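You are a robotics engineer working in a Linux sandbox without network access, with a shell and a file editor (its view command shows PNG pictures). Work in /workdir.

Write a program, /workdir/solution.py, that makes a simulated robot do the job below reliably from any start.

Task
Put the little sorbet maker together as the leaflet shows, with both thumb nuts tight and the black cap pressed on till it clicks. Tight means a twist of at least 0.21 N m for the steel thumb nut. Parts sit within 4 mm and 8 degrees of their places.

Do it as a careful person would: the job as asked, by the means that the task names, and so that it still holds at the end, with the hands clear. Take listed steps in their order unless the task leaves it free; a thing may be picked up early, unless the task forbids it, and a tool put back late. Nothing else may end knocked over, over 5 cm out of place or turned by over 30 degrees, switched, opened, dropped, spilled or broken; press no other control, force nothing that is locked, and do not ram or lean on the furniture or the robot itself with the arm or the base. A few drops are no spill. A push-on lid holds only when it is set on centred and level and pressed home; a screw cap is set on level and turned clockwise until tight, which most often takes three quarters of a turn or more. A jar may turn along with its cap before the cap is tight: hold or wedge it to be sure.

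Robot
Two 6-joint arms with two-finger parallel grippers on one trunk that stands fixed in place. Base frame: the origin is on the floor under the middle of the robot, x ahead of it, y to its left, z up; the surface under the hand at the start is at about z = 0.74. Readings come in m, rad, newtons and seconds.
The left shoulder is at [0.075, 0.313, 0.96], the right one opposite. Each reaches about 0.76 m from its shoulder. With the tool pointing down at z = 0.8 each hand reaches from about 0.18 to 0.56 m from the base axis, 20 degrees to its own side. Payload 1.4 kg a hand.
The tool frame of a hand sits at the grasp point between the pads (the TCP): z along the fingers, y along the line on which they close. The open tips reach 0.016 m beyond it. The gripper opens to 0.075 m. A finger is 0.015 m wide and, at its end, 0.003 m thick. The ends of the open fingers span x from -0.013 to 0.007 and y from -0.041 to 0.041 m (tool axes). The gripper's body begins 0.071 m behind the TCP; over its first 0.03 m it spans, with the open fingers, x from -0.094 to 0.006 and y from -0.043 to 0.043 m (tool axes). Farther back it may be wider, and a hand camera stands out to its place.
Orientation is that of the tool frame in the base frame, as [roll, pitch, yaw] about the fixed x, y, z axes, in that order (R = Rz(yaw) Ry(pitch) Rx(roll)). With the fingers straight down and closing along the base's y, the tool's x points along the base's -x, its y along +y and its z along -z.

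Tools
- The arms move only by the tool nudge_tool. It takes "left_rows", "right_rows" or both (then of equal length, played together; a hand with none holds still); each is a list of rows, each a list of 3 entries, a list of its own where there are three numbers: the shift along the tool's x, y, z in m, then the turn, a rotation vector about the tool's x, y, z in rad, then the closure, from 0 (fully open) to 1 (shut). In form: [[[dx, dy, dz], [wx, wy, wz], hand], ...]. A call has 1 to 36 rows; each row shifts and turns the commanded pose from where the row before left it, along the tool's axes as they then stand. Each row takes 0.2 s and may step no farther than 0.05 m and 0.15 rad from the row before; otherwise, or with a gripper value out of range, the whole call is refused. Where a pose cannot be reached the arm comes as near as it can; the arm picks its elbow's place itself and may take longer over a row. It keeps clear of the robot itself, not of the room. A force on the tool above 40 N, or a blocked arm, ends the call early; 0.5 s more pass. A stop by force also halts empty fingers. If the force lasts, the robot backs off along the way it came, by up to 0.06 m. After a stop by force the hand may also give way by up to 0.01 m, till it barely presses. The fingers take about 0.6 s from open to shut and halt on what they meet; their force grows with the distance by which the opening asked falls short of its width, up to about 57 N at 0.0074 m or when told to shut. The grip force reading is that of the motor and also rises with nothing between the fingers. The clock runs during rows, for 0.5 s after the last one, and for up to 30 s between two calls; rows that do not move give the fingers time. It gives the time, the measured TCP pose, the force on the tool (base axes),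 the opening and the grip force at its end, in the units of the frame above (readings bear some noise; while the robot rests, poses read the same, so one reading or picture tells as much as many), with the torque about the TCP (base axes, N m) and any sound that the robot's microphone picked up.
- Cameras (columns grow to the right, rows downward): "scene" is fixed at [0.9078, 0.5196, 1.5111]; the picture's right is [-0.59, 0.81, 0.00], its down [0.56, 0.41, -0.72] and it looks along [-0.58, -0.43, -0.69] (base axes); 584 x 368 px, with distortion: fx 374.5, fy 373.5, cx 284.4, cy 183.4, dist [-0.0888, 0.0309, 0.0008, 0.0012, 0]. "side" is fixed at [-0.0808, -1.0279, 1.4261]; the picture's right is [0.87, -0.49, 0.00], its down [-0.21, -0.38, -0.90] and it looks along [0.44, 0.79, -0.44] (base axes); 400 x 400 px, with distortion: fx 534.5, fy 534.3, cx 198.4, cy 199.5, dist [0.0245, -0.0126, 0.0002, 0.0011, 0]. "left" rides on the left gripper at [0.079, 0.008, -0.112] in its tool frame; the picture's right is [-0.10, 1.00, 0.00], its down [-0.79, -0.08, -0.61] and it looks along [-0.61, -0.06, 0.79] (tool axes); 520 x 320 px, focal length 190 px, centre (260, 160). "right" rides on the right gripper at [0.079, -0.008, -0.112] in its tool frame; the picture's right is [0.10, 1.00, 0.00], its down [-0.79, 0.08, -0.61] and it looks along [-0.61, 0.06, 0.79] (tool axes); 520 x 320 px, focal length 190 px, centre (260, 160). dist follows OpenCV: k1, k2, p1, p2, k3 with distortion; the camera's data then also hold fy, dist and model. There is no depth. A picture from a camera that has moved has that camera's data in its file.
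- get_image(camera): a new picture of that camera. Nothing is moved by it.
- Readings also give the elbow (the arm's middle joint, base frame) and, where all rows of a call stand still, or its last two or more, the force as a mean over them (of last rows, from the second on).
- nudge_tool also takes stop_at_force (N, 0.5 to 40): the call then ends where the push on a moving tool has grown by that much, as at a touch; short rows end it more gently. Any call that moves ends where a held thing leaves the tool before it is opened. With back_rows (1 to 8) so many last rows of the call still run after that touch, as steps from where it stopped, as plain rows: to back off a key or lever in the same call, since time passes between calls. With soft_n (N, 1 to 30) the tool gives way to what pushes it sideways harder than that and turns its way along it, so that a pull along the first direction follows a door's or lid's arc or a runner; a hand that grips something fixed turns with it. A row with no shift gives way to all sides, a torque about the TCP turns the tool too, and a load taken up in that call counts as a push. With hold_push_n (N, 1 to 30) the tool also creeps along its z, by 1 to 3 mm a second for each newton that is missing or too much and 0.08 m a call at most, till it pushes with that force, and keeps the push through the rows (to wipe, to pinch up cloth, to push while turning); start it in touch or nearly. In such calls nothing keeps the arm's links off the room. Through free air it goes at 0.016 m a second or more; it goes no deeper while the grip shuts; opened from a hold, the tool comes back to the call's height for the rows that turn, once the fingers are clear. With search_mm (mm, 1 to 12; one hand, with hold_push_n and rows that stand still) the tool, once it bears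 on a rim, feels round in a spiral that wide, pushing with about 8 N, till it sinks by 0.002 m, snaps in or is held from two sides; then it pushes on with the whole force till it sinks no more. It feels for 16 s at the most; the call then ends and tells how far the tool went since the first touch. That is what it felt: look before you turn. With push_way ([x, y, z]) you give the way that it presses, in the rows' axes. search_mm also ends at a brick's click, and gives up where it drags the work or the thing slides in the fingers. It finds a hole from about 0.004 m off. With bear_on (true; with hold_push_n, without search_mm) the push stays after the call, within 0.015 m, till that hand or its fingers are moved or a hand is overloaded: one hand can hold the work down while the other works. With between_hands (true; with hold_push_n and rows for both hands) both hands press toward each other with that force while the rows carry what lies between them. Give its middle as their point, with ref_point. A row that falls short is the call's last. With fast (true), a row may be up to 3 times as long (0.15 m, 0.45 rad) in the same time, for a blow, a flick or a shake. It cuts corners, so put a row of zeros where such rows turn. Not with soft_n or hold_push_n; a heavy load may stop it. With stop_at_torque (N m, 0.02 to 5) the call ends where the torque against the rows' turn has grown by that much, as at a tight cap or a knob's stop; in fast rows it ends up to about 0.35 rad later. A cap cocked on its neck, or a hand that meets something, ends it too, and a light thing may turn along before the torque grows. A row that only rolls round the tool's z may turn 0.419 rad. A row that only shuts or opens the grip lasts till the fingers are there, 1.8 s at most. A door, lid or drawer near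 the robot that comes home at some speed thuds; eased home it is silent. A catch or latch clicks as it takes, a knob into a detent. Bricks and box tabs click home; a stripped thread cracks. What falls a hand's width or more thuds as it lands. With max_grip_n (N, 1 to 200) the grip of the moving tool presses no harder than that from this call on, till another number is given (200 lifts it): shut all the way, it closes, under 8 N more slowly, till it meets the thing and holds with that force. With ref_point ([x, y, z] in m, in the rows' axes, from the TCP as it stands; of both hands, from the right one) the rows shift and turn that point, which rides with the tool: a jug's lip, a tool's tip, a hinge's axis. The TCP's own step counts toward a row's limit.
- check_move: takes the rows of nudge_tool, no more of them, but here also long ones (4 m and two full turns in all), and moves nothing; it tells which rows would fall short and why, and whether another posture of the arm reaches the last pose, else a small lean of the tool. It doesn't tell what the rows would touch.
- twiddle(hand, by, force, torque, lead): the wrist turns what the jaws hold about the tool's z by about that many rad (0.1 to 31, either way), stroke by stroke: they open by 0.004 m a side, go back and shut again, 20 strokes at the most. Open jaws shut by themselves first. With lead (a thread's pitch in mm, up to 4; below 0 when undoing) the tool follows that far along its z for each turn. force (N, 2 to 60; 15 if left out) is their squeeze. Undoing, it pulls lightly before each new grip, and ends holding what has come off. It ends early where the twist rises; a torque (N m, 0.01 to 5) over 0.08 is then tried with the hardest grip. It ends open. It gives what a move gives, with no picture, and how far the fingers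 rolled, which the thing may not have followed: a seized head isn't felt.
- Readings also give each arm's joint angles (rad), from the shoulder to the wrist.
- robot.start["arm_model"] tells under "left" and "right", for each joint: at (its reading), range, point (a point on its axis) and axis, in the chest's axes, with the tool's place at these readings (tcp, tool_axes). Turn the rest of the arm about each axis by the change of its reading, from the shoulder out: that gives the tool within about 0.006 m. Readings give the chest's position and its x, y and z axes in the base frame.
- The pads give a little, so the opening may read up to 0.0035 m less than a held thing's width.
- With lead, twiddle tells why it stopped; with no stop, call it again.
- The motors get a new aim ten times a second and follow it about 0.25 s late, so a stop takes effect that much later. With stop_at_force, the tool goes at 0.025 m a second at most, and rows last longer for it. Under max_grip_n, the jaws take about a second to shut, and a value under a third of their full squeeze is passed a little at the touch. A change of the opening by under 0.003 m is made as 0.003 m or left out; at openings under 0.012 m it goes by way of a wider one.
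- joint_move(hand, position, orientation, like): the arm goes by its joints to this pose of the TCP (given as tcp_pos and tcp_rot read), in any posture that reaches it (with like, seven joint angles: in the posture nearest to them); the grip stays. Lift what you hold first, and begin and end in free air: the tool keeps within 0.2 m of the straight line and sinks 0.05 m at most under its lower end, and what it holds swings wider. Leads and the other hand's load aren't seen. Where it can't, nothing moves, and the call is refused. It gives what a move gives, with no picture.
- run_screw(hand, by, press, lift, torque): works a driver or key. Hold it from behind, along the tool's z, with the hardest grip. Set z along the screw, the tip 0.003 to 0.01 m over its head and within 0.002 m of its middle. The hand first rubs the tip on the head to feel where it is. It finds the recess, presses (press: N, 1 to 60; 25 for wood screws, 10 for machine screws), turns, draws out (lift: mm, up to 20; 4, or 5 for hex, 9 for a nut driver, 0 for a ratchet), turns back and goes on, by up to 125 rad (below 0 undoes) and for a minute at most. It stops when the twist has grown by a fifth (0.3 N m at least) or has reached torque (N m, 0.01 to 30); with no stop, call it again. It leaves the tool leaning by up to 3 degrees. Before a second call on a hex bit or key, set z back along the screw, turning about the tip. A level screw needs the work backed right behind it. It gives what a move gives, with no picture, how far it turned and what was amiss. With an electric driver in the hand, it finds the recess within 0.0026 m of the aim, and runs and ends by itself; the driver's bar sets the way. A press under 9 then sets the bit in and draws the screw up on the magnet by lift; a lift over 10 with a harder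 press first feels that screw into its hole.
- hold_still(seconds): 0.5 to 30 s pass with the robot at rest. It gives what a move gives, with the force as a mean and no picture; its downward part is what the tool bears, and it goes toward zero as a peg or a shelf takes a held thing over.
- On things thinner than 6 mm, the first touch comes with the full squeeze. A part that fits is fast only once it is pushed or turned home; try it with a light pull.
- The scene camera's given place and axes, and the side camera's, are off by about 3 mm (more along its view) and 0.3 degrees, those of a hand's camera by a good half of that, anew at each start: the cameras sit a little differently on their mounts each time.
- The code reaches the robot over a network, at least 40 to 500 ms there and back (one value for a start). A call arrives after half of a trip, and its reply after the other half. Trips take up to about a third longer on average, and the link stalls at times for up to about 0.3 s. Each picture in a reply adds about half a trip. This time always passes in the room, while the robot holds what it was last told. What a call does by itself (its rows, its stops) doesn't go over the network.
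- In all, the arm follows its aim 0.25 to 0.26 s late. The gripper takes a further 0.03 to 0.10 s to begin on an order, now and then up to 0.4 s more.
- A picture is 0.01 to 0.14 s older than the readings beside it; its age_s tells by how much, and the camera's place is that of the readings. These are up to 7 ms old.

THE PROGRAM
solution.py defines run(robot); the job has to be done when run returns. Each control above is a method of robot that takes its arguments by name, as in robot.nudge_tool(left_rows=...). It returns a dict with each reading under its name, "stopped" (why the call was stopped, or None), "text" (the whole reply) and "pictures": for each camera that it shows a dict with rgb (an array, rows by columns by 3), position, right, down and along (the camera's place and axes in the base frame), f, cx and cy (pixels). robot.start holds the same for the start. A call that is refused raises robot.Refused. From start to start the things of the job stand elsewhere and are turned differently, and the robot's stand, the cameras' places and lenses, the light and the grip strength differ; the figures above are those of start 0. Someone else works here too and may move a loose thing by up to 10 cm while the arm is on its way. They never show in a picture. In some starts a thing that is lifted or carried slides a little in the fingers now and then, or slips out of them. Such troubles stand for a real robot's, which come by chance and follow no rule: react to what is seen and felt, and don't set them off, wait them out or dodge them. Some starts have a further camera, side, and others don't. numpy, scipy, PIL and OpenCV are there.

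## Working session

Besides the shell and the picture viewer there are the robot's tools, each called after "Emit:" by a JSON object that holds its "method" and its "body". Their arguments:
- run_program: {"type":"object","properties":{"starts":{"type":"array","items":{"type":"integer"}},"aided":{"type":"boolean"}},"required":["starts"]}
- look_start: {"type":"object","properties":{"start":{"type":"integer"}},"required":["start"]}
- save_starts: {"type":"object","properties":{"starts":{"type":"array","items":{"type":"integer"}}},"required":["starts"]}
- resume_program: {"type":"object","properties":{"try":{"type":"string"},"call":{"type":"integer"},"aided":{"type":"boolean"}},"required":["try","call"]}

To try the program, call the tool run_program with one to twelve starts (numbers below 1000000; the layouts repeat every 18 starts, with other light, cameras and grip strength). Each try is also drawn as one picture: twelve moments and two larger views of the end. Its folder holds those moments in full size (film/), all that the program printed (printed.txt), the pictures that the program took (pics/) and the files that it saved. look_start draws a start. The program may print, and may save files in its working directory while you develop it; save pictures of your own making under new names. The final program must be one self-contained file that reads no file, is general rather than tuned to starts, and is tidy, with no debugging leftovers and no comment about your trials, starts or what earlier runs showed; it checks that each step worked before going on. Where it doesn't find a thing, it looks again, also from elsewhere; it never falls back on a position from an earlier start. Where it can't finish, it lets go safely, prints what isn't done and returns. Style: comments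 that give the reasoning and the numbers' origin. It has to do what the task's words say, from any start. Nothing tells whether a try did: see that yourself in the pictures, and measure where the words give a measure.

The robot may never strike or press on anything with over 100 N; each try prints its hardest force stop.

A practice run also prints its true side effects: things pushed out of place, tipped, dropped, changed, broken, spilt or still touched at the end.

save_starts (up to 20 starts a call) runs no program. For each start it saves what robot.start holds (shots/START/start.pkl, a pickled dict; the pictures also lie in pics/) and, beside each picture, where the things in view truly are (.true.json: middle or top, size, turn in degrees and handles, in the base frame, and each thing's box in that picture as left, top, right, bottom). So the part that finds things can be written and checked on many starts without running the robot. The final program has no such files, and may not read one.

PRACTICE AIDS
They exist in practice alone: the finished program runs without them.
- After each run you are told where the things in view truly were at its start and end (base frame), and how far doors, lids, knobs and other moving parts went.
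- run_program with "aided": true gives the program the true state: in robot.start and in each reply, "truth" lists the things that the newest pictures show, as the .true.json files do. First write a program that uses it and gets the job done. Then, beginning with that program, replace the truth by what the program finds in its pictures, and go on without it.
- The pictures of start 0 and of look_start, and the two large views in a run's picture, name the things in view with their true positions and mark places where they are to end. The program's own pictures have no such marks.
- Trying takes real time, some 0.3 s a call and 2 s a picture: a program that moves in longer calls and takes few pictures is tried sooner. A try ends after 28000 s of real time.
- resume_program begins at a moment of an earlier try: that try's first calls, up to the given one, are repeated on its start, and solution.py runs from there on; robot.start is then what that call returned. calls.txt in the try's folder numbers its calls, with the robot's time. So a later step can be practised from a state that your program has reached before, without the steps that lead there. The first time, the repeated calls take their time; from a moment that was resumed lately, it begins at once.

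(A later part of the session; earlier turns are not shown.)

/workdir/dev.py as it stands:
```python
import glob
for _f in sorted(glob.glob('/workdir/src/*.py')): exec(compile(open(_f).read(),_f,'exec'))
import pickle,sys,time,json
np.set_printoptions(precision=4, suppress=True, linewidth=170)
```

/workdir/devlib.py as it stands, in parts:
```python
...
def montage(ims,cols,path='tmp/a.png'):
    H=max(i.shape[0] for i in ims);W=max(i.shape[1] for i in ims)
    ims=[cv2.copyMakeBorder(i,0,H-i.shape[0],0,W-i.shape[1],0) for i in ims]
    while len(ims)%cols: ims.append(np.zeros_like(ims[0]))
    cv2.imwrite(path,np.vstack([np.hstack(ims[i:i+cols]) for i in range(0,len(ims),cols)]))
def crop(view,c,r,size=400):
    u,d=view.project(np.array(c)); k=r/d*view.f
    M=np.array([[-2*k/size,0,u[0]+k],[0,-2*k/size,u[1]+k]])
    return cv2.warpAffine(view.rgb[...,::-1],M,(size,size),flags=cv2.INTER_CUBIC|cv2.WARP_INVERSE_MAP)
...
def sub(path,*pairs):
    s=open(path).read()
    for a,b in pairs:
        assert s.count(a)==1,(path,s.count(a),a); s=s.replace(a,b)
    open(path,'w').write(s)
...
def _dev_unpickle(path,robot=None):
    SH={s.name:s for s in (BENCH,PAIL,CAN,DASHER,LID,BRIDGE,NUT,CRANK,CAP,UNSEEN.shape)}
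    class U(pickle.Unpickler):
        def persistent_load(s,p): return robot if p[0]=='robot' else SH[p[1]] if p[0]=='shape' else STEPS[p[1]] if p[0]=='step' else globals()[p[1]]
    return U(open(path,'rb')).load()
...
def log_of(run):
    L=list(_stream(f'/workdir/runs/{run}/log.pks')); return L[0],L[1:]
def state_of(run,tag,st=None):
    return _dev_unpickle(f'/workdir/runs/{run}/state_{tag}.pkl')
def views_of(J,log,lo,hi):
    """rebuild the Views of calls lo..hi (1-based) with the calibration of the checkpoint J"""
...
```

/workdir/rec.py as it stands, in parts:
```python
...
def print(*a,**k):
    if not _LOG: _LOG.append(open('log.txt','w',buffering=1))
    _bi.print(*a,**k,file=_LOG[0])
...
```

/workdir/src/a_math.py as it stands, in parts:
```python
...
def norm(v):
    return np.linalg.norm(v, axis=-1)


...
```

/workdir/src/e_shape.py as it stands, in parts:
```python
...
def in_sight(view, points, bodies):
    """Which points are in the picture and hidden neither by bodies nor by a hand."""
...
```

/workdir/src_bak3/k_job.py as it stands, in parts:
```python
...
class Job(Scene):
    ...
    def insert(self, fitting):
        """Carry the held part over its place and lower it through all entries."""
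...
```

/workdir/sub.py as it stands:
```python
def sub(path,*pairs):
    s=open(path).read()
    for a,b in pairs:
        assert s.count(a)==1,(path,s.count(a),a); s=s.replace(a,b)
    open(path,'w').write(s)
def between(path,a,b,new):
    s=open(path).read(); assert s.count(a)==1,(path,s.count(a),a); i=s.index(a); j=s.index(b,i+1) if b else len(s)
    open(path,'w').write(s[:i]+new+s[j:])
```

```bash
cd /workdir && head -30 runs/023_start67/log.txt | cut -c1-160; echo ......; tail -70 runs/023_start67/log.txt | cut -c1-200
```

```text
      T 6 pail [0.511, -0.005, 0.838] -87.0 0 [0.74, 0.937]
      T 6 can [0.545, -0.215, 0.807] -103.0 0 [0.74, 0.875]
      T 6 dasher [0.416, -0.313, 0.838] 106.0 0 [0.74, 0.936]
      T 6 lid [0.357, -0.107, 0.753] -170.0 0 [0.74, 0.767]
      T 6 bridge [0.565, 0.277, 0.766] -90.0 0 [0.76, 0.772]
      T 6 crank [0.484, 0.287, 0.777] -64.0 9 [0.738, 0.817]
      T 6 nut [0.381, 0.193, 0.753] -77.0 90 [0.734, 0.771]
      T 6 nut [0.372, 0.04, 0.749] 113.0 0 [0.74, 0.758]
      T 6 cap [0.496, 0.191, 0.758] 148.0 0 [0.748, 0.768]
bench [0.5608 0.2797 0.7404] 0 0 0.59
pail [ 0.5074 -0.003   0.7389] 94 0 0.72
can [ 0.5423 -0.2126  0.7402] 1 0 0.64
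lid [ 0.3535 -0.1051  0.7405] 0 0 0.84
dasher [ 0.4129 -0.3105  0.74  ] 107 0 0.72
bridge [0.5607 0.2794 0.7587] 90 0 0.81
crank [0.4631 0.322  0.7494] -64 9 0.75
cap [0.4915 0.1931 0.748 ] 0 0 0.9
nut [0.3681 0.0414 0.7398] 23 0 0.75
nut [ 0.3534 -0.1049  0.7514] 13 0 0.56
== checkpoint survey call 54 t 104.8 real 300
can right 1.8 width 2.0 pitch 36 36 sweep 0 t 104.8
  sighted can [-0.8, 0.0, -0.5, 0.2, 1.3, 0.1] 0.73 159
[0]  sighted pail [-0.5, -0.2, -0.3, -2.9, 4.8, -3.2] 0.68 531
[1]  sighted dasher [-10.0, -10.0, 0.0, 0.0, 0.0, 0.0] 0.0 0
[2]  sighted can [0.0, 0.2, -0.0, -0.5, 2.9, 0.0] 0.77 243
[3]  sighted can [-0.3, -0.1, -0.0, -0.6, 3.3, 0.2] 0.76 402
[4]   arrive [-0.7, 1.4, -0.5, 4.2, 0.6, 0.7] [2.0, -1.0, 3.7, -3.2, 2.6, 3.6] [-0.3, -0.9, 0.0, -1.0, -1.0, 0.8]
  at pick [1.1, -0.8, -0.5] [-1.1, 0.8, 0.5, 3.0, 4.4, -1.2]
  closed [0.3, -1.5, 0.4, 0.7, 0.6, -3.3] 0.0034 49.9
  lifted [-0.2, 1.1, -1.2, -0.6, -2.2, 4.7] 0.0034 [-0.1, 0.4, -6.0]
......
[40]  reconsider [-0.0, 0.8, -0.9, -0.6, 13.9, -0.4] 0.76 [-0.2, 0.5, -1.7, -4.0, 12.2, 1.7] 0.76 246
  measured bridge [-0.1, 0.7, -1.0, -0.8, 17.8, -0.8] 0.76 248 [-1.7, 0.0, 171.8, 20.2, 0.1, -3.9] 
  measured pail [0.0, -0.1, -0.1, 0.7, -0.4, -4.4] 0.73 701 ([508.0, -2.2, 738.3], 0.8, [1.4, 1.0, -0.6, 0.4, -0.8, 6.3]) 
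  measured can [-0.1, 0.0, -0.1, 0.5, -0.5, -4.4] 0.79 27 [0.9, -1.0, 14.0, -0.2, 0.1, -1046.4] 
  measured dasher [-1.1, -0.0, -0.2, 0.5, -2.0, -4.2] 0.59 86 [0.3, -0.9, 17.9, -1.6, 0.3, 11.4] 
  measured lid [-1.1, -0.8, 0.5, 0.6, -0.5, -4.4] 0.47 158 [-0.4, -0.8, 142.6, -0.1, 0.0, -1303.5] 
[41]  adopt? [-1.7, 0.0, -0.2, 20.2, 0.1, -3.9]
== checkpoint 3bridge call 204 t 433.3 real 907
nut left 2.2 width 28.9 pitch 30 30 sweep 0 t 433.3
  sighted nut [-0.0, -0.0, -0.1, -0.1, -0.0, -1.0] 0.79 28
[42]  sighted pail [-0.4, 0.0, 0.2, 0.4, 3.2, 3.8] 0.75 492
[43]  sighted nut [0.4, 0.7, -0.2, 0.0, -0.0, 10.0] 0.9 42
[44]  sighted nut [-0.0, -0.1, -0.2, -0.1, -0.0, 0.8] 0.89 70
[45]   arrive [-0.5, 0.0, 0.7, 0.8, -0.3, 1.8] [-0.9, -0.9, -0.8, 3.6, 0.1, -3.1] [0.1, 1.1, -3.3, 3.7, 2.4, -0.9]
  at pick [0.7, -0.3, -0.9] [-0.7, 0.3, 0.9, 1.0, -0.4, 1.7]
  closed [-0.0, 1.0, 0.4, 3.0, -5.0, 1.4] 0.0245 49.9
  lifted [-0.7, 1.2, -2.4, 12.8, 0.5, 2.2] 0.0245 [-1.7, 2.6, -2.8]
      T 219 nut [0.444, 0.105, 0.976] -27.0 2 [0.967, 0.986]
  sighted pail [0.3, -1.0, -0.4, -0.8, 0.2, -0.2] 0.81 370
[46]  observer options 60 [ 0.47  0.29  0.11  0.16  0.63 -0.25] [-86.4, -209.6, 58.5] 1.5
      T 223 nut [0.506, 0.095, 0.964] -26.0 2 [0.954, 0.973]
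  sighted pail [-0.2, 0.2, 0.1, -0.2, -0.3, -0.0] 0.91 228
[47]  reconsider [-0.2, 0.9, -0.4, -1.6, -0.6, -2.4] 0.79 [-0.1, -0.3, -1.5, -90.8, -2.5, -2.3] 0.8 74
  measured nut [-0.2, 1.0, -0.3, -0.4, 0.2, -1.0] 0.79 64 [100.5, -0.7, 216.1, -4.9, -5.3, 2622.9] 
  measured pail [-0.0, -0.1, 0.3, 0.2, -0.2, -2.0] 0.83 282 ([508.0, -3.1, 738.4], 0.3, [-0.2, -1.3, -0.1, -0.8, -3.5, -0.0]) 
  measured can [-0.1, -0.0, 0.3, 0.2, -0.3, -2.0] 0.66 12 [0.8, -0.9, 14.0, -0.1, -0.0, -1046.4] 
  measured dasher [-0.2, -0.1, 0.2, 0.2, -0.4, -0.9] 0.7 126 [-0.9, 0.2, 18.0, -0.2, 0.0, 12.3] 
  measured lid [-1.3, -1.2, 0.6, 0.0, -0.3, -2.0] 0.7 90 [-0.9, -0.6, 142.3, -0.2, 0.1, -1303.5] 
  measured bridge [-0.0, -0.2, 0.2, 0.1, 0.0, -5.9] 0.84 179 [-1.0, 0.0, 172.0, 0.2, 0.0, -7.8] 
[48]   arrive [0.2, 0.8, -0.1, 2.5, -1.7, -1.1] [1.3, 0.1, -0.8, 1.0, 2.4, 3.1] [0.4, 1.1, -2.8, 1.8, 0.9, -0.4]
      T 226 nut [0.506, 0.094, 0.949] -27.0 2 [0.94, 0.959]
  sighted pail [-0.1, -0.1, -0.6, -0.5, -0.2, -0.1] 0.9 228
[49]  reconsider [0.1, 0.1, -0.5, 1.3, -1.1, -0.8] 0.76 [0.0, 0.8, -0.4, 42.4, 2.1, -0.2] 0.75 66
  measured nut [0.1, 0.0, -0.4, 0.5, -0.5, 0.3] 0.76 66 [99.1, -0.3, 201.2, -3.2, -1.0, 2617.4] 
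  measured pail [-0.1, -0.1, 0.1, 0.1, 0.1, 0.2] 0.82 283 ([507.8, -3.2, 737.9], 0.1, [-0.4, -1.2, -0.3, -2.0, -4.0, -0.5]) 
  measured can [-0.2, -0.1, 0.1, 0.1, -0.0, 0.2] 0.63 13 [0.8, -0.8, 14.0, -0.1, -0.1, -1046.3] 
  measured dasher [-0.2, -0.0, 0.0, 0.0, -0.1, 1.7] 0.68 127 [-0.9, 0.2, 18.0, -0.1, 0.1, 12.7] 
  measured lid [-1.4, -1.1, 0.4, -0.0, -0.1, 0.2] 0.73 88 [-0.8, -0.6, 142.3, -0.2, -0.0, -1303.5] 
  measured bridge [-0.0, -0.1, 0.2, 0.3, 0.4, -4.3] 0.85 179 [-0.9, 0.0, 172.1, 0.3, -0.2, -8.4] 
[50]    trim [[0.0, 1.1]] [4.2]
    trim [[-0.1, 0.6]] [4.1]
    trim [[0.2, 0.5]] [4.0]
    trim [[0.4, 0.1]] [4.3]
    trim [[0.6, 0.6]] [4.4]
    trim [[-0.1, 0.4]] [5.1]
    trim [[-0.0, -0.1]] [5.5]
  dip pail 197.0 [[-0.4, -1.4, -3.8]] [-5.9, 0.5, -1.2]
  dip pail 197.0 [[-0.1, -0.3, -5.2]] [-3.4, 0.3, 1.4]
  seat [-0.3, -1.2, 0.4, -8.4, 6.9, 1.0] [7.3, 0.7, 2.8]
  tug [-0.1, -1.3] 0.8
  seat [0.3, -0.2, 0.5, -5.4, 5.7, 7.3] [9.1, 0.0, 4.1]
      T 243 can [0.512, -0.004, 0.821] -70.0 0 [0.754, 0.889]
      T 243 dasher [0.511, -0.006, 0.856] 97.0 0 [0.758, 0.954]
      T 243 nut [0.506, 0.093, 0.939] -26.0 0 [0.93, 0.948]
  sighted pail [-0.0, -0.7, 0.5, -1.4, -0.5, 7.5] 0.91 245
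[51]  reconsider [0.9, 0.3, -0.0, 4.0, 1.1, -0.0] 0.81 [1.1, 0.4, -0.0, 8.7, -5.4, -0.1] 0.81 98
  measured nut [0.9, 0.3, 0.4, 8.4, 2.1, -0.8] 0.81 98 [98.3, -0.7, 191.6, -2.1, -11.3, 2620.8] 
  measured pail [-0.1, -0.0, 0.3, -0.1, -0.1, -3.8] 0.84 292 ([507.7, -3.8, 738.6], 0.1, [-0.7, -2.1, -0.2, -1.3, -4.3, 3.2]) 
  measured can [-0.2, 0.0, 0.3, -0.1, -0.1, -3.8] 0.72 11 [0.8, -0.9, 14.0, -0.1, -0.0, -1046.3] 
  measured dasher [-0.2, -0.0, 0.3, -0.1, -0.3, -4.5] 0.66 122 [-0.9, 0.1, 18.0, -0.2, 0.0, 10.6] 
  measured lid [-1.4, -1.1, 0.5, -0.2, -0.2, -3.8] 0.73 85 [-0.9, -0.6, 142.3, -0.1, 0.0, -1303.5] 
  measured bridge [-0.0, 0.0, 0.1, -0.3, 0.2, -12.8] 0.84 207 [-0.9, -0.0, 171.8, 0.3, 0.2, -12.9] 
[52]  adopt? [0.3, -0.7, 0.1, 7.7, -3.7, 2.8]
  locate nut 0.02 [-72.4, -110.2, -2.1, -715.5, 205.3, 2238.7] 0.320400223237076
[53]  locate nut 0.13 [185.3, 182.9, -9.0, -22.3, -12.7, -14.7] 0.40794371969477966
[54]  locate nut 0.17 [180.9, 13.7, 6.6, -1423.6, 767.1, 1280.9] 0.4075563421275836
[55]  locate nut 1.0 [45.7, 678.6, 7.3, -2335.8, -502.1, 1764.3] 0.4617167171418583
[56]  locate nut 1.0 [27.2, 645.9, 9.0, -130.4, 1518.5, -165.0] 0.4312587185849649
[57]Stopped, as the nut is nowhere to be seen. Not done: the first nut tight; the second nut tight; the crank on the shaft; the cap pressed on.
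== end t 871.7 calls 350 real 1507 cpu 125 rss 375
```

```bash
cd /workdir && cat > tmp/s1.py <<'E'
import sys; sys.path.insert(0,'/workdir')
from devlib import *
ims=[]
for run,tag,lo,c in (('023_start54','4nut',277,[0.288-.008,0.424+.002,0.753]),('023_start67','3bridge',246,[0.381-.004,0.193+.002,0.753])):
    st,log=log_of(run); J=state_of(run,tag); V=views_of(J,log,lo,len(log))
    c=np.array(c); ok=[v for v in V if in_sight(v,c[None],J.things[:2])[0]]
    ok.sort(key=lambda v:norm(v.camera[:3,3]-c))
    print(run,len(V),[(v.call,round(norm(v.camera[:3,3]-c),2)) for v in ok])
    for v in ok[:12]:
        im=crop(v,c,0.035,200); cv2.putText(im,'%d %.2f'%(v.call,norm(v.camera[:3,3]-c)),(3,14),0,.45,(0,255,255)); ims.append(im)
    while len(ims)%6: ims.append(ims[-1]*0)
montage(ims,6)
E
python3 tmp/s1.py
```

```text
Traceback (most recent call last):
  File "/workdir/tmp/s1.py", line 5, in <module>
    st,log=log_of(run); J=state_of(run,tag); V=views_of(J,log,lo,len(log))
                                               ~~~~~~~~^^^^^^^^^^^^^^^^^^^
  File "/workdir/devlib.py", line 179, in views_of
    for a in A.values(): a.read({**before,'text':'','stopped':None})
                         ~~~~~~^^^^^^^^^^^^^^^^^^^^^^^^^^^^^^^^^^^^^
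  File "/workdir/src/c_arm.py", line 62, in read
    if reply is not self.robot.start and (extra or reply['stopped']): print('   >>', reply['t'], reply['stopped'], extra, [k for k in reply if not k.startswith(('left', 'right', 'chest', 'stopped', 'text', 't', 'pictures', 'real'))])  #dbg
                    ^^^^^^^^^^^^^^^^
AttributeError: 'NoneType' object has no attribute 'start'
```

View /workdir/tmp/a.png

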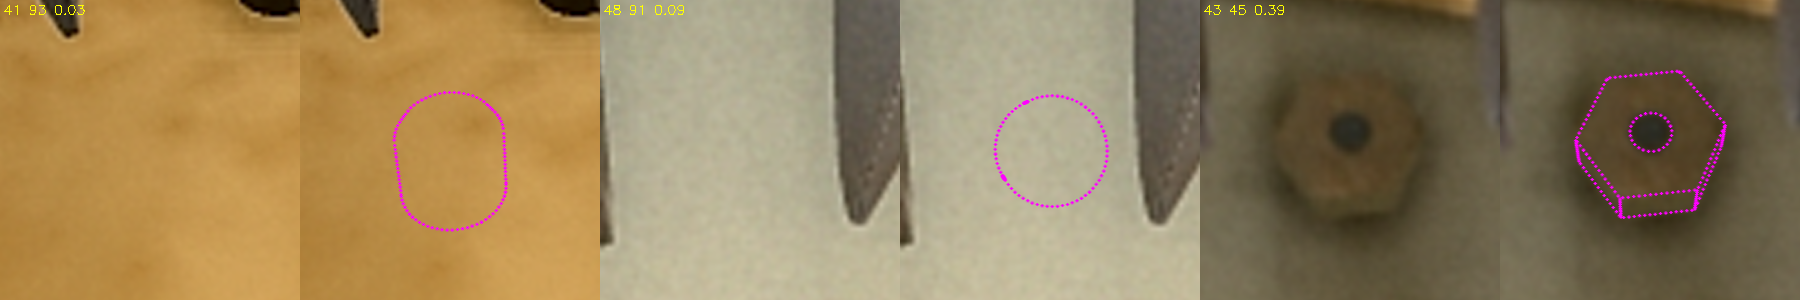

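```bash
cd /workdir && python3 - <<'E'
from sub import *
sub('devlib.py',("    return _dev_unpickle(f'/workdir/runs/{run}/state_{tag}.pkl')","    return _dev_unpickle(f'/workdir/runs/{run}/state_{tag}.pkl',types.SimpleNamespace(start=st))"))
E
python3 tmp/s1.py; cat src/c_arm.py src/d_view.py
```

```text
023_start54 36 [(277, np.float64(0.17)), (300, np.float64(0.19)), (286, np.float64(0.24)), (317, np.float64(0.24)), (297, np.float64(0.25)), (302, np.float64(0.25)), (314, np.float64(0.32)), (322, np.float64(0.39)), (329, np.float64(0.39)), (376, np.float64(0.79)), (340, np.float64(0.94)), (372, np.float64(0.95)), (353, np.float64(0.99))]
023_start67 35 [(336, np.float64(0.22)), (294, np.float64(0.27)), (308, np.float64(0.27)), (332, np.float64(0.29)), (323, np.float64(0.3)), (328, np.float64(0.33)), (273, np.float64(0.36)), (334, np.float64(0.38)), (296, np.float64(0.4)), (281, np.float64(0.41)), (326, np.float64(0.41)), (302, np.float64(0.44)), (286, np.float64(0.54)), (340, np.float64(0.56)), (311, np.float64(0.73))]

# ----------------------------------------------------------------------------
# One arm: its readings, its calibration and the rows that move it.
# ----------------------------------------------------------------------------
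# How far a moving joint trails its command, and half the play of its gear
# (rad); both measured by moving single joints to and fro under the camera.
FRICTION_LAG = np.array([5.0, 10.0, 10.0, 8.0, 7.5, 5.0]) * 1e-3
GEAR_PLAY = np.array([2.8, 0.65, 0.3, 0.2, 0.8, 0.8]) * 1e-3
# The joints' springiness (N m/rad), from how far they sag under the parts' weights.
STIFFNESS = np.array([80, 80, 80, 10, 10, 10])
# Half the play that the arm's own weight takes up, and the torque (N m) that it needs for that.
WEIGHT_PLAY = np.array([0, 5.0, 0, 2.0, 1.6, 0]) * 1e-3
PLAY_TORQUE = np.array([1, 0.3, 1, 0.08, 0.08, 1])
# Unknowns of the calibration: joint offsets, sag per N m, the place of the arm's foot and that of the camera
# on its mount. Their expected values and spreads are from fits to some thousand pictures in all postures.
OFFSET, SAG, FOOT, MOUNT = (slice(6 * i, 6 * i + 6) for i in range(4))
ERROR_MEAN = np.r_[[0, 0, -1, 0, 0, 0], [0, 0.8, 1.05, 4.2, 10.5, 45], [3, 0, -1, 0, -17, 0], [0] * 6] * 1e-3
ERROR_SPREAD = np.r_[[7, 7, 7, 45, 25, 50], [0.001, 0.15, 0.4, 0.5, 1, 10], [11, 3, 3, 3, 6, 3],
                     [1.6, 1.6, 1.6, 2, 2, 6]] * 1e-3
FULL_OPENING = 0.075
EMPTY = 2.5 * MM    # the fingers close farther than this only on nothing; on the can's round wall they read 4 mm


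def camera_pose(picture):
    u, _, vt = np.linalg.svd(np.array([picture[axis] for axis in ("right", "down", "along")]).T)
    return make_pose(picture["position"], u @ vt)


def camera_mount(side):
    """The hand camera's pose in the tool frame, as the readings have it."""
    sign = 1 if side == "left" else -1
    R = Rotation.from_euler("xyz", [-37.77, 0, 90 + sign * 5.6], degrees=True).as_matrix()
    return make_pose([0.079, sign * 0.0077, -0.1124], R)


class Arm:
    def __init__(self, robot, side):
        self.robot, self.side = robot, side
        self.errors = ERROR_MEAN.copy()
        self.way = np.zeros(6)      # each joint's last direction of travel, -1 to 1
        self.play = np.zeros(6)     # where each gear stands in its play, -1 to 1
        self.bias = np.zeros(6)     # command less reading, apart from friction
        self.skew = np.zeros(6)     # the camera's reading less the tool's, which is constant in the base frame
        self.closure, self.load = 0.0, NO_LOAD
        self.held = self.grip = None    # the body in the fingers, and its pose in the tool frame
        self.first_grip = None          # that pose as it was when they closed, or after the body slid in them
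        self.sounds = []
        self.read(robot.start)
        self.aim = forward(side, self.q)    # the commanded pose, which no reading tells
        self.goal = self.q.copy()           # the joint angles that the command should give

    def read(self, reply):
        side = self.side
        R = Rotation.from_euler("xyz", reply[side + "_tcp_rot"]).as_matrix()
        self.q = inverse(side, make_pose(reply[side + "_tcp_pos"], R))
        self.opening = reply[side + "_opening"]
        self.force = np.array(reply[side + "_ft_force"])
        self.torque = np.array(reply[side + "_ft_torque"])
        self.sounds.append(str(reply.get("heard")))
        self.reply = reply
        extra = [l for l in reply.get('text', '').split('\n') if l and not l.startswith(('t:', 'left', 'right', 'chest'))]  #dbg
        if reply is not self.robot.start and (extra or reply['stopped']): print('   >>', reply['t'], reply['stopped'], extra, [k for k in reply if not k.startswith(('left', 'right', 'chest', 'stopped', 'text', 't', 'pictures', 'real'))])  #dbg

    def angles(self, camera):
        """The joint readings that go with a reading of the camera's pose, which is less noisy than the tool's."""
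        return inverse(self.side, moved(camera, -self.skew) @ inv(camera_mount(self.side)))

    def true_frames(self, q, play):
        """Joint frames with the calibration's corrections applied."""
        e = self.errors
        torque = gravity_torque(joint_frames(self.side, q))
        frames = joint_frames(self.side, q + e[OFFSET] + e[SAG] * torque - GEAR_PLAY * play
                              + WEIGHT_PLAY * np.tanh(torque / PLAY_TORQUE))
        foot = shift(SHOULDER[self.side])
        return moved(foot, e[FOOT]) @ inv(foot) @ frames

    def mount(self):
        return moved(camera_mount(self.side), self.errors[MOUNT])

    @property
    def frames(self):
        return self.true_frames(self.q, self.play)

    @property
    def pose(self):
        """Where the TCP truly is."""
        return self.frames[6]

    @property
    def target(self):
        """Where the TCP was last sent."""
        return self.true_frames(self.goal, self.play)[6]

    def solve(self, T, play=0.0):
        """The joint readings at which the TCP truly is at T; NaN out of reach."""
        q = inverse(self.side, T)
        for _ in range(3):
            q = inverse(self.side, forward(self.side, q) @ inv(self.true_frames(q, play)[..., 6, :, :]) @ T)
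        return q

    def reach(self, T):
        """As solve, for poses that the arm has to reach."""
        q = self.solve(T, self.play)
        if not joint_room(q).min() > 0:
            raise Trouble(f"the {self.side} arm cannot reach where it has to go")
        return q

    def within_reach(self, poses, play):
        """The joint path through those of the poses that the arm reaches."""
        path = self.solve(poses, play)
        if (joint_room(path) > 0).sum() < len(path) / 2:
            raise Trouble(f"the {self.side} arm cannot reach where it has to go")
        return path[joint_room(path) > 0]

    def command(self, q, push=0.0):
        """The pose to ask for, so that the joints come to rest at q and push with this force at the load's centre."""
        frames = self.true_frames(q, 0.0)
        # The robot makes up for the weight of its links, but not for what the hand holds.
        torque = (push - self.load[3] * GRAVITY) @ jacobian(frames, apply(frames[6], self.load[:3]))[:3]
        return forward(self.side, np.clip(q + self.bias + FRICTION_LAG * self.way + torque / STIFFNESS, Q_MIN, Q_MAX))

    def rows(self, path, push=0.0):
        """Rows that lead the joints through path."""
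        rows = []
        for q, pushing in zip(path, np.broadcast_to(push, (len(path), 3))):
            change = q - self.goal
            self.way = np.clip(self.way + change / 0.003, -1, 1)
            self.play = np.clip(self.play + change / GEAR_PLAY, -1, 1)
            self.goal = q
            for aim in line(self.aim, self.command(q, pushing), 0.048, 0.145):
                # The robot rounds the rows; rounded here already, they add up to a known pose.
                step = difference(inv(self.aim) @ aim, np.eye(4))
                step = np.r_[step[:3].round(4), step[3:].round(3)]
                rows.append([step[:3].tolist(), step[3:].tolist(), float(self.closure)])
                self.aim = self.aim @ moved(np.eye(4), step)
        return rows

    def finger_rows(self, opening):
        """A row that only moves the fingers; it lasts till they are there."""
        self.closure = float(np.clip(1 - opening / FULL_OPENING, 0, 1))
        return [[[0.0] * 3, [0.0] * 3, self.closure]]

    def play_rows(self, rows, **options):
        """Returns why the rows were stopped early, if they were."""
        for first in range(0, len(rows), 36):
            self.read(self.robot.nudge_tool(**{self.side + "_rows": rows[first:first + 36]}, **options))
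            if stopped := self.reply["stopped"]:
                self.relax()
                return stopped
        # Friction and light touches keep a joint off its goal by some hundredths of a radian at most.
        if np.abs(self.goal - self.q).max() > 0.15:
            self.relax()
            return "held back"
        return "emptied" if self.held and self.opening < EMPTY else None

    def follow(self, path, push=0.0, **options):
        """Play a joint path, 0.2 s a point."""
        return self.play_rows(self.rows(path, push), **options)

    def run(self, path, push=0.0):
        """Play a joint path on which nothing should stop the arm."""
        if stopped := self.follow(path, push):
            raise Trouble(f"the {self.side} arm was {stopped}")

    def relax(self):
        """Command the hand to where it is; after a stop the robot has changed the command in a way of its own."""
        self.freeze()
        self.aim = self.command(self.goal)
        self.resync()

    def learn(self):
        """In free air, take a little of what the joints still miss into the next commands; most of it is chance."""
        self.bias += 0.1 * np.clip(self.goal - self.q, -0.015, 0.015)

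    def resync(self):
        """Make sure of the commanded pose: unlike the rows, joint_move takes it as a whole."""
        angles = Rotation.from_matrix(self.aim[:3, :3]).as_euler("xyz")
        with contextlib.suppress(self.robot.Refused):
            self.read(self.robot.joint_move(hand=self.side, position=self.aim[:3, 3].tolist(),
                                            orientation=angles.tolist(), like=self.reply[self.side + "_joint angles"]))

    def glide(self, corners, pace=0.13):
        """Straight joint moves from corner to corner, each begun and ended gently."""
        path = [self.goal]
        for q in corners:
            n = int(np.ceil(np.abs(q - path[-1]).max() / pace)) + 3
            speeds = np.minimum(np.minimum(np.arange(n) + 0.7, np.arange(n)[::-1] + 0.3) / 2.5, 1)
            path += list(path[-1] + np.outer(np.cumsum(speeds) / speeds.sum(), q - path[-1]))
        return self.follow(path[1:])

    def freeze(self):
        """Command the joints to where they are, so that friction holds those that are not moved next."""
        self.goal, self.way = self.q.copy(), np.zeros(6)

    def straight(self, T, step=0.008):
        """The joint path on which the TCP goes straight from its target to T."""
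        return self.reach(line(self.target, T, step, 6 * step))

    def withdraw(self, way):
        """Shift the hand by way, or as far along it as the arm reaches."""
        path = self.solve(line(self.target, shift(way) @ self.target, 0.008), self.play)
        self.run(list(itertools.takewhile(lambda q: joint_room(q) > 0.01, path)))

# ----------------------------------------------------------------------------
# Pictures of the hand cameras, and the calibration of the arms from them.
# ----------------------------------------------------------------------------
# A finger in slices from its tip: z, from x, to x, thickness (tool frame, mm).
FINGER = np.array([[16, -5, 5, 3], [0, -13, 7, 7], [-55, -64, 13, 25], [-69, -94, 13, 27]]) * MM


def gripper_corners(opening):
    """Corners of the two fingers and of the gripper's body (tool frame)."""
    finger = np.array([[x, opening / 2 + y, z] for z, *xs, thick in FINGER for x in xs for y in (0, thick)])
    body = np.array(list(itertools.product([-0.094, 0.01], [-0.043, 0.043], [-0.069, -0.105])))
    return [finger, finger * [1, -1, 1], body]


GREEN, RED, BLACK = range(3)
# What the calibration leaves unexplained in a picture's pose (m, rad): in its own postures, and in far other ones.
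VIEW_SPREAD = np.array([0.4 * MM] * 3 + [0.0008] * 3)
LOOSE_VIEW = np.array([2.5 * MM] * 3 + [0.008] * 3)


class View:
    """A picture of a hand's camera, with the state of the arm when it was taken."""

    def __init__(self, arm, picture):
        self.arm, self.rgb, self.f = arm, picture["rgb"], picture["f"]
        # Array indices count from the middle of the first pixel.
        self.centre = np.array([picture["cx"], picture["cy"]]) - 0.5
        self.reading = camera_pose(picture)
        self.skew = difference(self.reading, forward(arm.side, arm.q) @ camera_mount(arm.side))
        self.q, self.play, self.opening = arm.angles(self.reading), arm.play.copy(), arm.opening
        self.rest = np.zeros(6)
        self.place(self.rest)
        self.spread, self.blockers = VIEW_SPREAD, []
        self.clear = np.pad(self.free_mask(3)[2:-2, 2:-2], 2)
        # Lightness and colour; the colour counts extra, as green on grey differs in little else.
        smooth = cv2.GaussianBlur(self.rgb.astype(np.float32), (0, 0), 0.6)
        self.colour = cv2.cvtColor(smooth, cv2.COLOR_RGB2YCrCb) * np.float32([1, 1.5, 1.5])
        # How green, red and black each pixel is, up to 255. Wood has under 2.2 times as much red as green.
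        r, g, b = np.moveaxis(smooth, 2, 0)
        tints = 14 * (g - r) / (r + g + 20) - 0.7, 8 * (r - 2.2 * g) / (r + g + b + 20) - 0.25, 2.5 - smooth.max(2) / 35
        self.tints = np.uint8(255 * np.clip(np.dstack(tints), 0, 1))
        self.faint = 5.0        # step in colour per pixel at which an edge counts half
        self.field = cv2.GaussianBlur(edge_field(self.colour, self.faint) * (self.clear > 0)[..., None], (0, 0), 0.8)

    def place(self, rest):
        """Set the camera's pose from the calibration and a small rest beyond it."""
        self.frames = self.arm.true_frames(self.q, self.play)
        self.camera = moved(self.frames[6] @ self.arm.mount(), rest)
        self.tool = self.camera @ inv(self.arm.mount())

    def set_camera(self, camera):
        self.rest = difference(camera, self.frames[6] @ self.arm.mount())
        self.place(self.rest)

    def by_errors(self):
        """Derivative of the camera's pose by the arm's calibration unknowns."""
        position, R = self.camera[:3, 3], self.tool[:3, :3]
        joints = jacobian(self.frames, position)
        foot = carried(position - SHOULDER[self.arm.side])
        return np.hstack([joints, joints * gravity_torque(self.frames), foot, np.kron(np.eye(2), R)])

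    def project(self, points):
        """Pixels and depths of points in the base frame."""
        c = (points - self.camera[:3, 3]) @ self.camera[:3, :3]
        return c[..., :2] / np.maximum(c[..., 2:], 1e-3) * self.f + self.centre, c[..., 2]

    def rays(self, pixels):
        c = np.concatenate([(pixels - self.centre) / self.f, np.ones(pixels.shape[:-1] + (1,))], -1)
        return unit(c @ self.camera[:3, :3].T)

    def by_point(self, points):
        """Derivative of the pixels by the points: shape (n, 2, 3)."""
        R = self.camera[:3, :3]
        c = (points - self.camera[:3, 3]) @ R
        z = np.maximum(c[:, 2], 1e-3)[:, None, None]
        return self.f / z * (R.T[None, :2] - c[:, :2, None] / z * R[:, 2])

    def free_mask(self, margin):
        """Nonzero where the hand's own gripper does not cover the picture."""
        mask = np.full(self.rgb.shape[:2], 255, np.uint8)
        for corners in gripper_corners(self.opening):
            pixels = self.project(apply(self.tool, corners))[0]
            cv2.fillConvexPoly(mask, cv2.convexHull(np.round(pixels).astype(np.int32)), 0)
        mask[280:, 150:370] = 0     # the wrist behind the body
        return cv2.erode(mask, cv2.getStructuringElement(cv2.MORPH_ELLIPSE, (2 * margin + 1,) * 2))


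def find_features(view):
    sift = cv2.SIFT_create(1500, contrastThreshold=0.02, enable_precise_upscale=True)
    keys, codes = sift.detectAndCompute(cv2.cvtColor(view.rgb, cv2.COLOR_RGB2GRAY), view.free_mask(9))
    return np.array([key.pt for key in keys]), np.sqrt(codes / codes.sum(1, keepdims=True))


def match_features(a, b, features_a, features_b, gate):
    """Index pairs of like features whose rays pass each other within gate (rad)."""
    (pixels_a, codes_a), (pixels_b, codes_b) = features_a, features_b
    rays_a, rays_b = a.rays(pixels_a), b.rays(pixels_b)
    base = unit(b.camera[:3, 3] - a.camera[:3, 3])
    possible = ((np.abs(unit(np.cross(base, rays_a)) @ rays_b.T) < gate) & (rays_a @ rays_b.T > 0.5)
                & ((rays_a @ base)[:, None] - rays_b @ base > -gate))
    cost = np.where(possible, 2 - 2 * codes_a @ codes_b.T, 4)
    best, second = np.partition(cost, 1, axis=1)[:, :2].T
    partner = cost.argmin(1)
    i = np.flatnonzero((best < 0.64 * second) & (best < 0.22) & (cost.argmin(0)[partner] == np.arange(len(cost))))
    j = partner[i]
    if gate > 0.05:
        # While the poses are still degrees off, the pairs must agree among themselves.
        if len(i) < 15:
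            return i[:0], j[:0]
        _, agree = cv2.findEssentialMat((pixels_a[i] - a.centre) / a.f, (pixels_b[j] - b.centre) / b.f, np.eye(3),
                                        cv2.USAC_ACCURATE, 0.999, 0.8 / a.f)
        keep = agree[:, 0] > 0 if agree is not None and agree.sum() >= 12 else np.zeros(len(i), bool)
        i, j = i[keep], j[keep]
    return i, j


def feature_tracks(views, features, gate):
    """Features that show the same point: view index, point index and pixel of each."""
    starts = np.cumsum([0] + [len(pixels) for pixels, _ in features])
    links = [np.zeros((0, 2), int)]
    for m, n in itertools.combinations(range(len(views)), 2):
        if views[m].camera[:3, 2] @ views[n].camera[:3, 2] > 0.4:
            i, j = match_features(views[m], views[n], features[m], features[n], gate)
            links.append(np.c_[i + starts[m], j + starts[n]])
    links = np.vstack(links)
    graph = sparse.coo_matrix((np.ones(len(links)), links.T), shape=(starts[-1],) * 2)
    count, point = connected_components(graph, directed=False)
    view = np.repeat(np.arange(len(views)), np.diff(starts))
    size = np.bincount(point)
    distinct = np.bincount(np.unique(point * len(views) + view) // len(views), minlength=count)
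    keep = (size[point] >= 2) & (distinct[point] == size[point])
    return view[keep], np.unique(point[keep], return_inverse=True)[1], np.vstack([f[0] for f in features])[keep]


def feature_equations(views, tracks, scale):
    """Normal equations for the cameras' poses, the points triangulated and taken out."""
    view, point, pixels = tracks
    count = point.max() + 1
    origin = np.array([v.camera[:3, 3] for v in views])[view]

    def per_point(values):
        total = np.zeros((count,) + values.shape[1:])
        np.add.at(total, point, values)
        return total

    rays, miss, by_point = np.zeros((len(view), 3)), np.zeros((len(view), 2)), np.zeros((len(view), 2, 3))
    for k, v in enumerate(views):
        rays[view == k] = v.rays(pixels[view == k])
    across = np.eye(3) - rays[:, :, None] * rays[:, None]
    points = np.linalg.solve(per_point(across) + 1e-7 * np.eye(3), per_point(across @ origin[..., None]))[..., 0]
    depth = np.zeros(len(view))
    for repeat in range(3):
        for k, v in enumerate(views):
            own = view == k
            seen, depth[own] = v.project(points[point[own]])
            miss[own], by_point[own] = seen - pixels[own], v.by_point(points[point[own]])
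        in_front = per_point(1.0 * ((depth < 0.08) | (depth > 20)))[point] == 0
        weight = in_front / (1 + (miss ** 2).sum(1) / scale ** 2) ** 2 / 0.3 ** 2
        weighted = np.swapaxes(by_point, 1, 2) * weight[:, None, None]
        spread = np.linalg.inv(per_point(weighted @ by_point) + 0.01 * np.eye(3))
        step = -(spread @ per_point(weighted @ miss[..., None]))[..., 0]
        if repeat < 2:
            points += step
    miss += (by_point @ step[point][..., None])[..., 0]
    by_camera = np.concatenate([-by_point, np.cross(by_point, (points[point] - origin)[:, None])], 2)
    weighted = np.swapaxes(by_camera, 1, 2) * weight[:, None, None]
    coupling = np.zeros((len(views), 6, count, 3))
    coupling[view, :, point, :] = weighted @ by_point
    coupling = coupling.reshape(-1, count, 3)
    H = -np.einsum("apj,pjk->apk", coupling, spread).reshape(len(coupling), -1) @ coupling.reshape(len(coupling), -1).T
    g = np.zeros(6 * len(views))
    for k in range(len(views)):
        own, block = view == k, slice(6 * k, 6 * k + 6)
        H[block, block] += (weighted[own] @ by_camera[own]).sum(0)
        g[block] = (weighted[own] @ miss[own][..., None]).sum(0)[:, 0]
    return H, g


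# The spread of a body's pose when it stands on the table.
STANDING = np.array([0.05, 0.05, 0.5 * MM, 0.003, 0.003, 0.5])


def adjust(arms, views, H, g, bodies=()):
    """One step of the arms' error models, from normal equations for the cameras and for bodies on the table."""
    size, count = len(ERROR_MEAN) * len(arms), len(views)
    A = np.hstack([np.zeros((len(g), size)), np.eye(len(g))])
    for k, view in enumerate(views):
        first = len(ERROR_MEAN) * arms.index(view.arm)
        A[6 * k:6 * k + 6, first:first + len(ERROR_MEAN)] = view.by_errors()
    standing = [difference(b.pose, upright([*b.position[:2], TABLE], heading(b.pose))) for b in bodies]
    off = np.concatenate([arm.errors - ERROR_MEAN for arm in arms] + [view.rest for view in views] + standing)
    stiffness = np.concatenate([ERROR_SPREAD] * len(arms) + [VIEW_SPREAD] * count + [STANDING] * len(bodies)) ** -2
    step = -np.linalg.solve(A.T @ H @ A + np.diag(stiffness), A.T @ g + stiffness * off)
    for arm, change in zip(arms, np.split(step[:size], len(arms))):
        arm.errors = arm.errors + change
    changes = step[size:].reshape(-1, 6)
    for view, change in zip(views, changes):
        view.rest = view.rest + change
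        view.place(view.rest)
    for body, change in zip(bodies, changes[count:]):
        body.pose = moved(body.pose, change)


def calibrate(arms, views):
    """Fit both arms' error models to the features that the pictures share; returns these."""
    for arm in arms:
        arm.skew = np.mean([view.skew for view in views if view.arm is arm], 0)
    for view in views:
        view.q = view.arm.angles(view.reading)
        view.place(view.rest)
    features = [find_features(view) for view in views]
    # The first matches allow for the 6 degrees by which the readings may be off.
    for gate, scales in ((0.14, (8, 6, 4, 3, 2, 1.5, 1, 1)), (0.008, (1, 0.8, 0.8, 0.8))):
        tracks = feature_tracks(views, features, gate)
        if len(tracks[0]) < 50:
            raise Trouble("the pictures show too little to calibrate the arms")
        for scale in scales:
            adjust(arms, views, *feature_equations(views, tracks, scale))
    return tracks


def level(arms, views, tracks, bodies):
    """Calibrate on, with bodies that stand on the table; that also makes the table level, at its nominal height."""
    for reach in (2, 1.5, 1, 1):
        # The shapes are a few tenths of a millimetre off all over, so their many edges count less.
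        H, g = (0.03 * part for part in edge_equations(views, bodies, (), reach))
        by_features, pull = feature_equations(views, tracks, 0.8)
        H[:len(pull), :len(pull)] += by_features
        g[:len(pull)] += pull
        adjust(arms, views, H, g, bodies)
```

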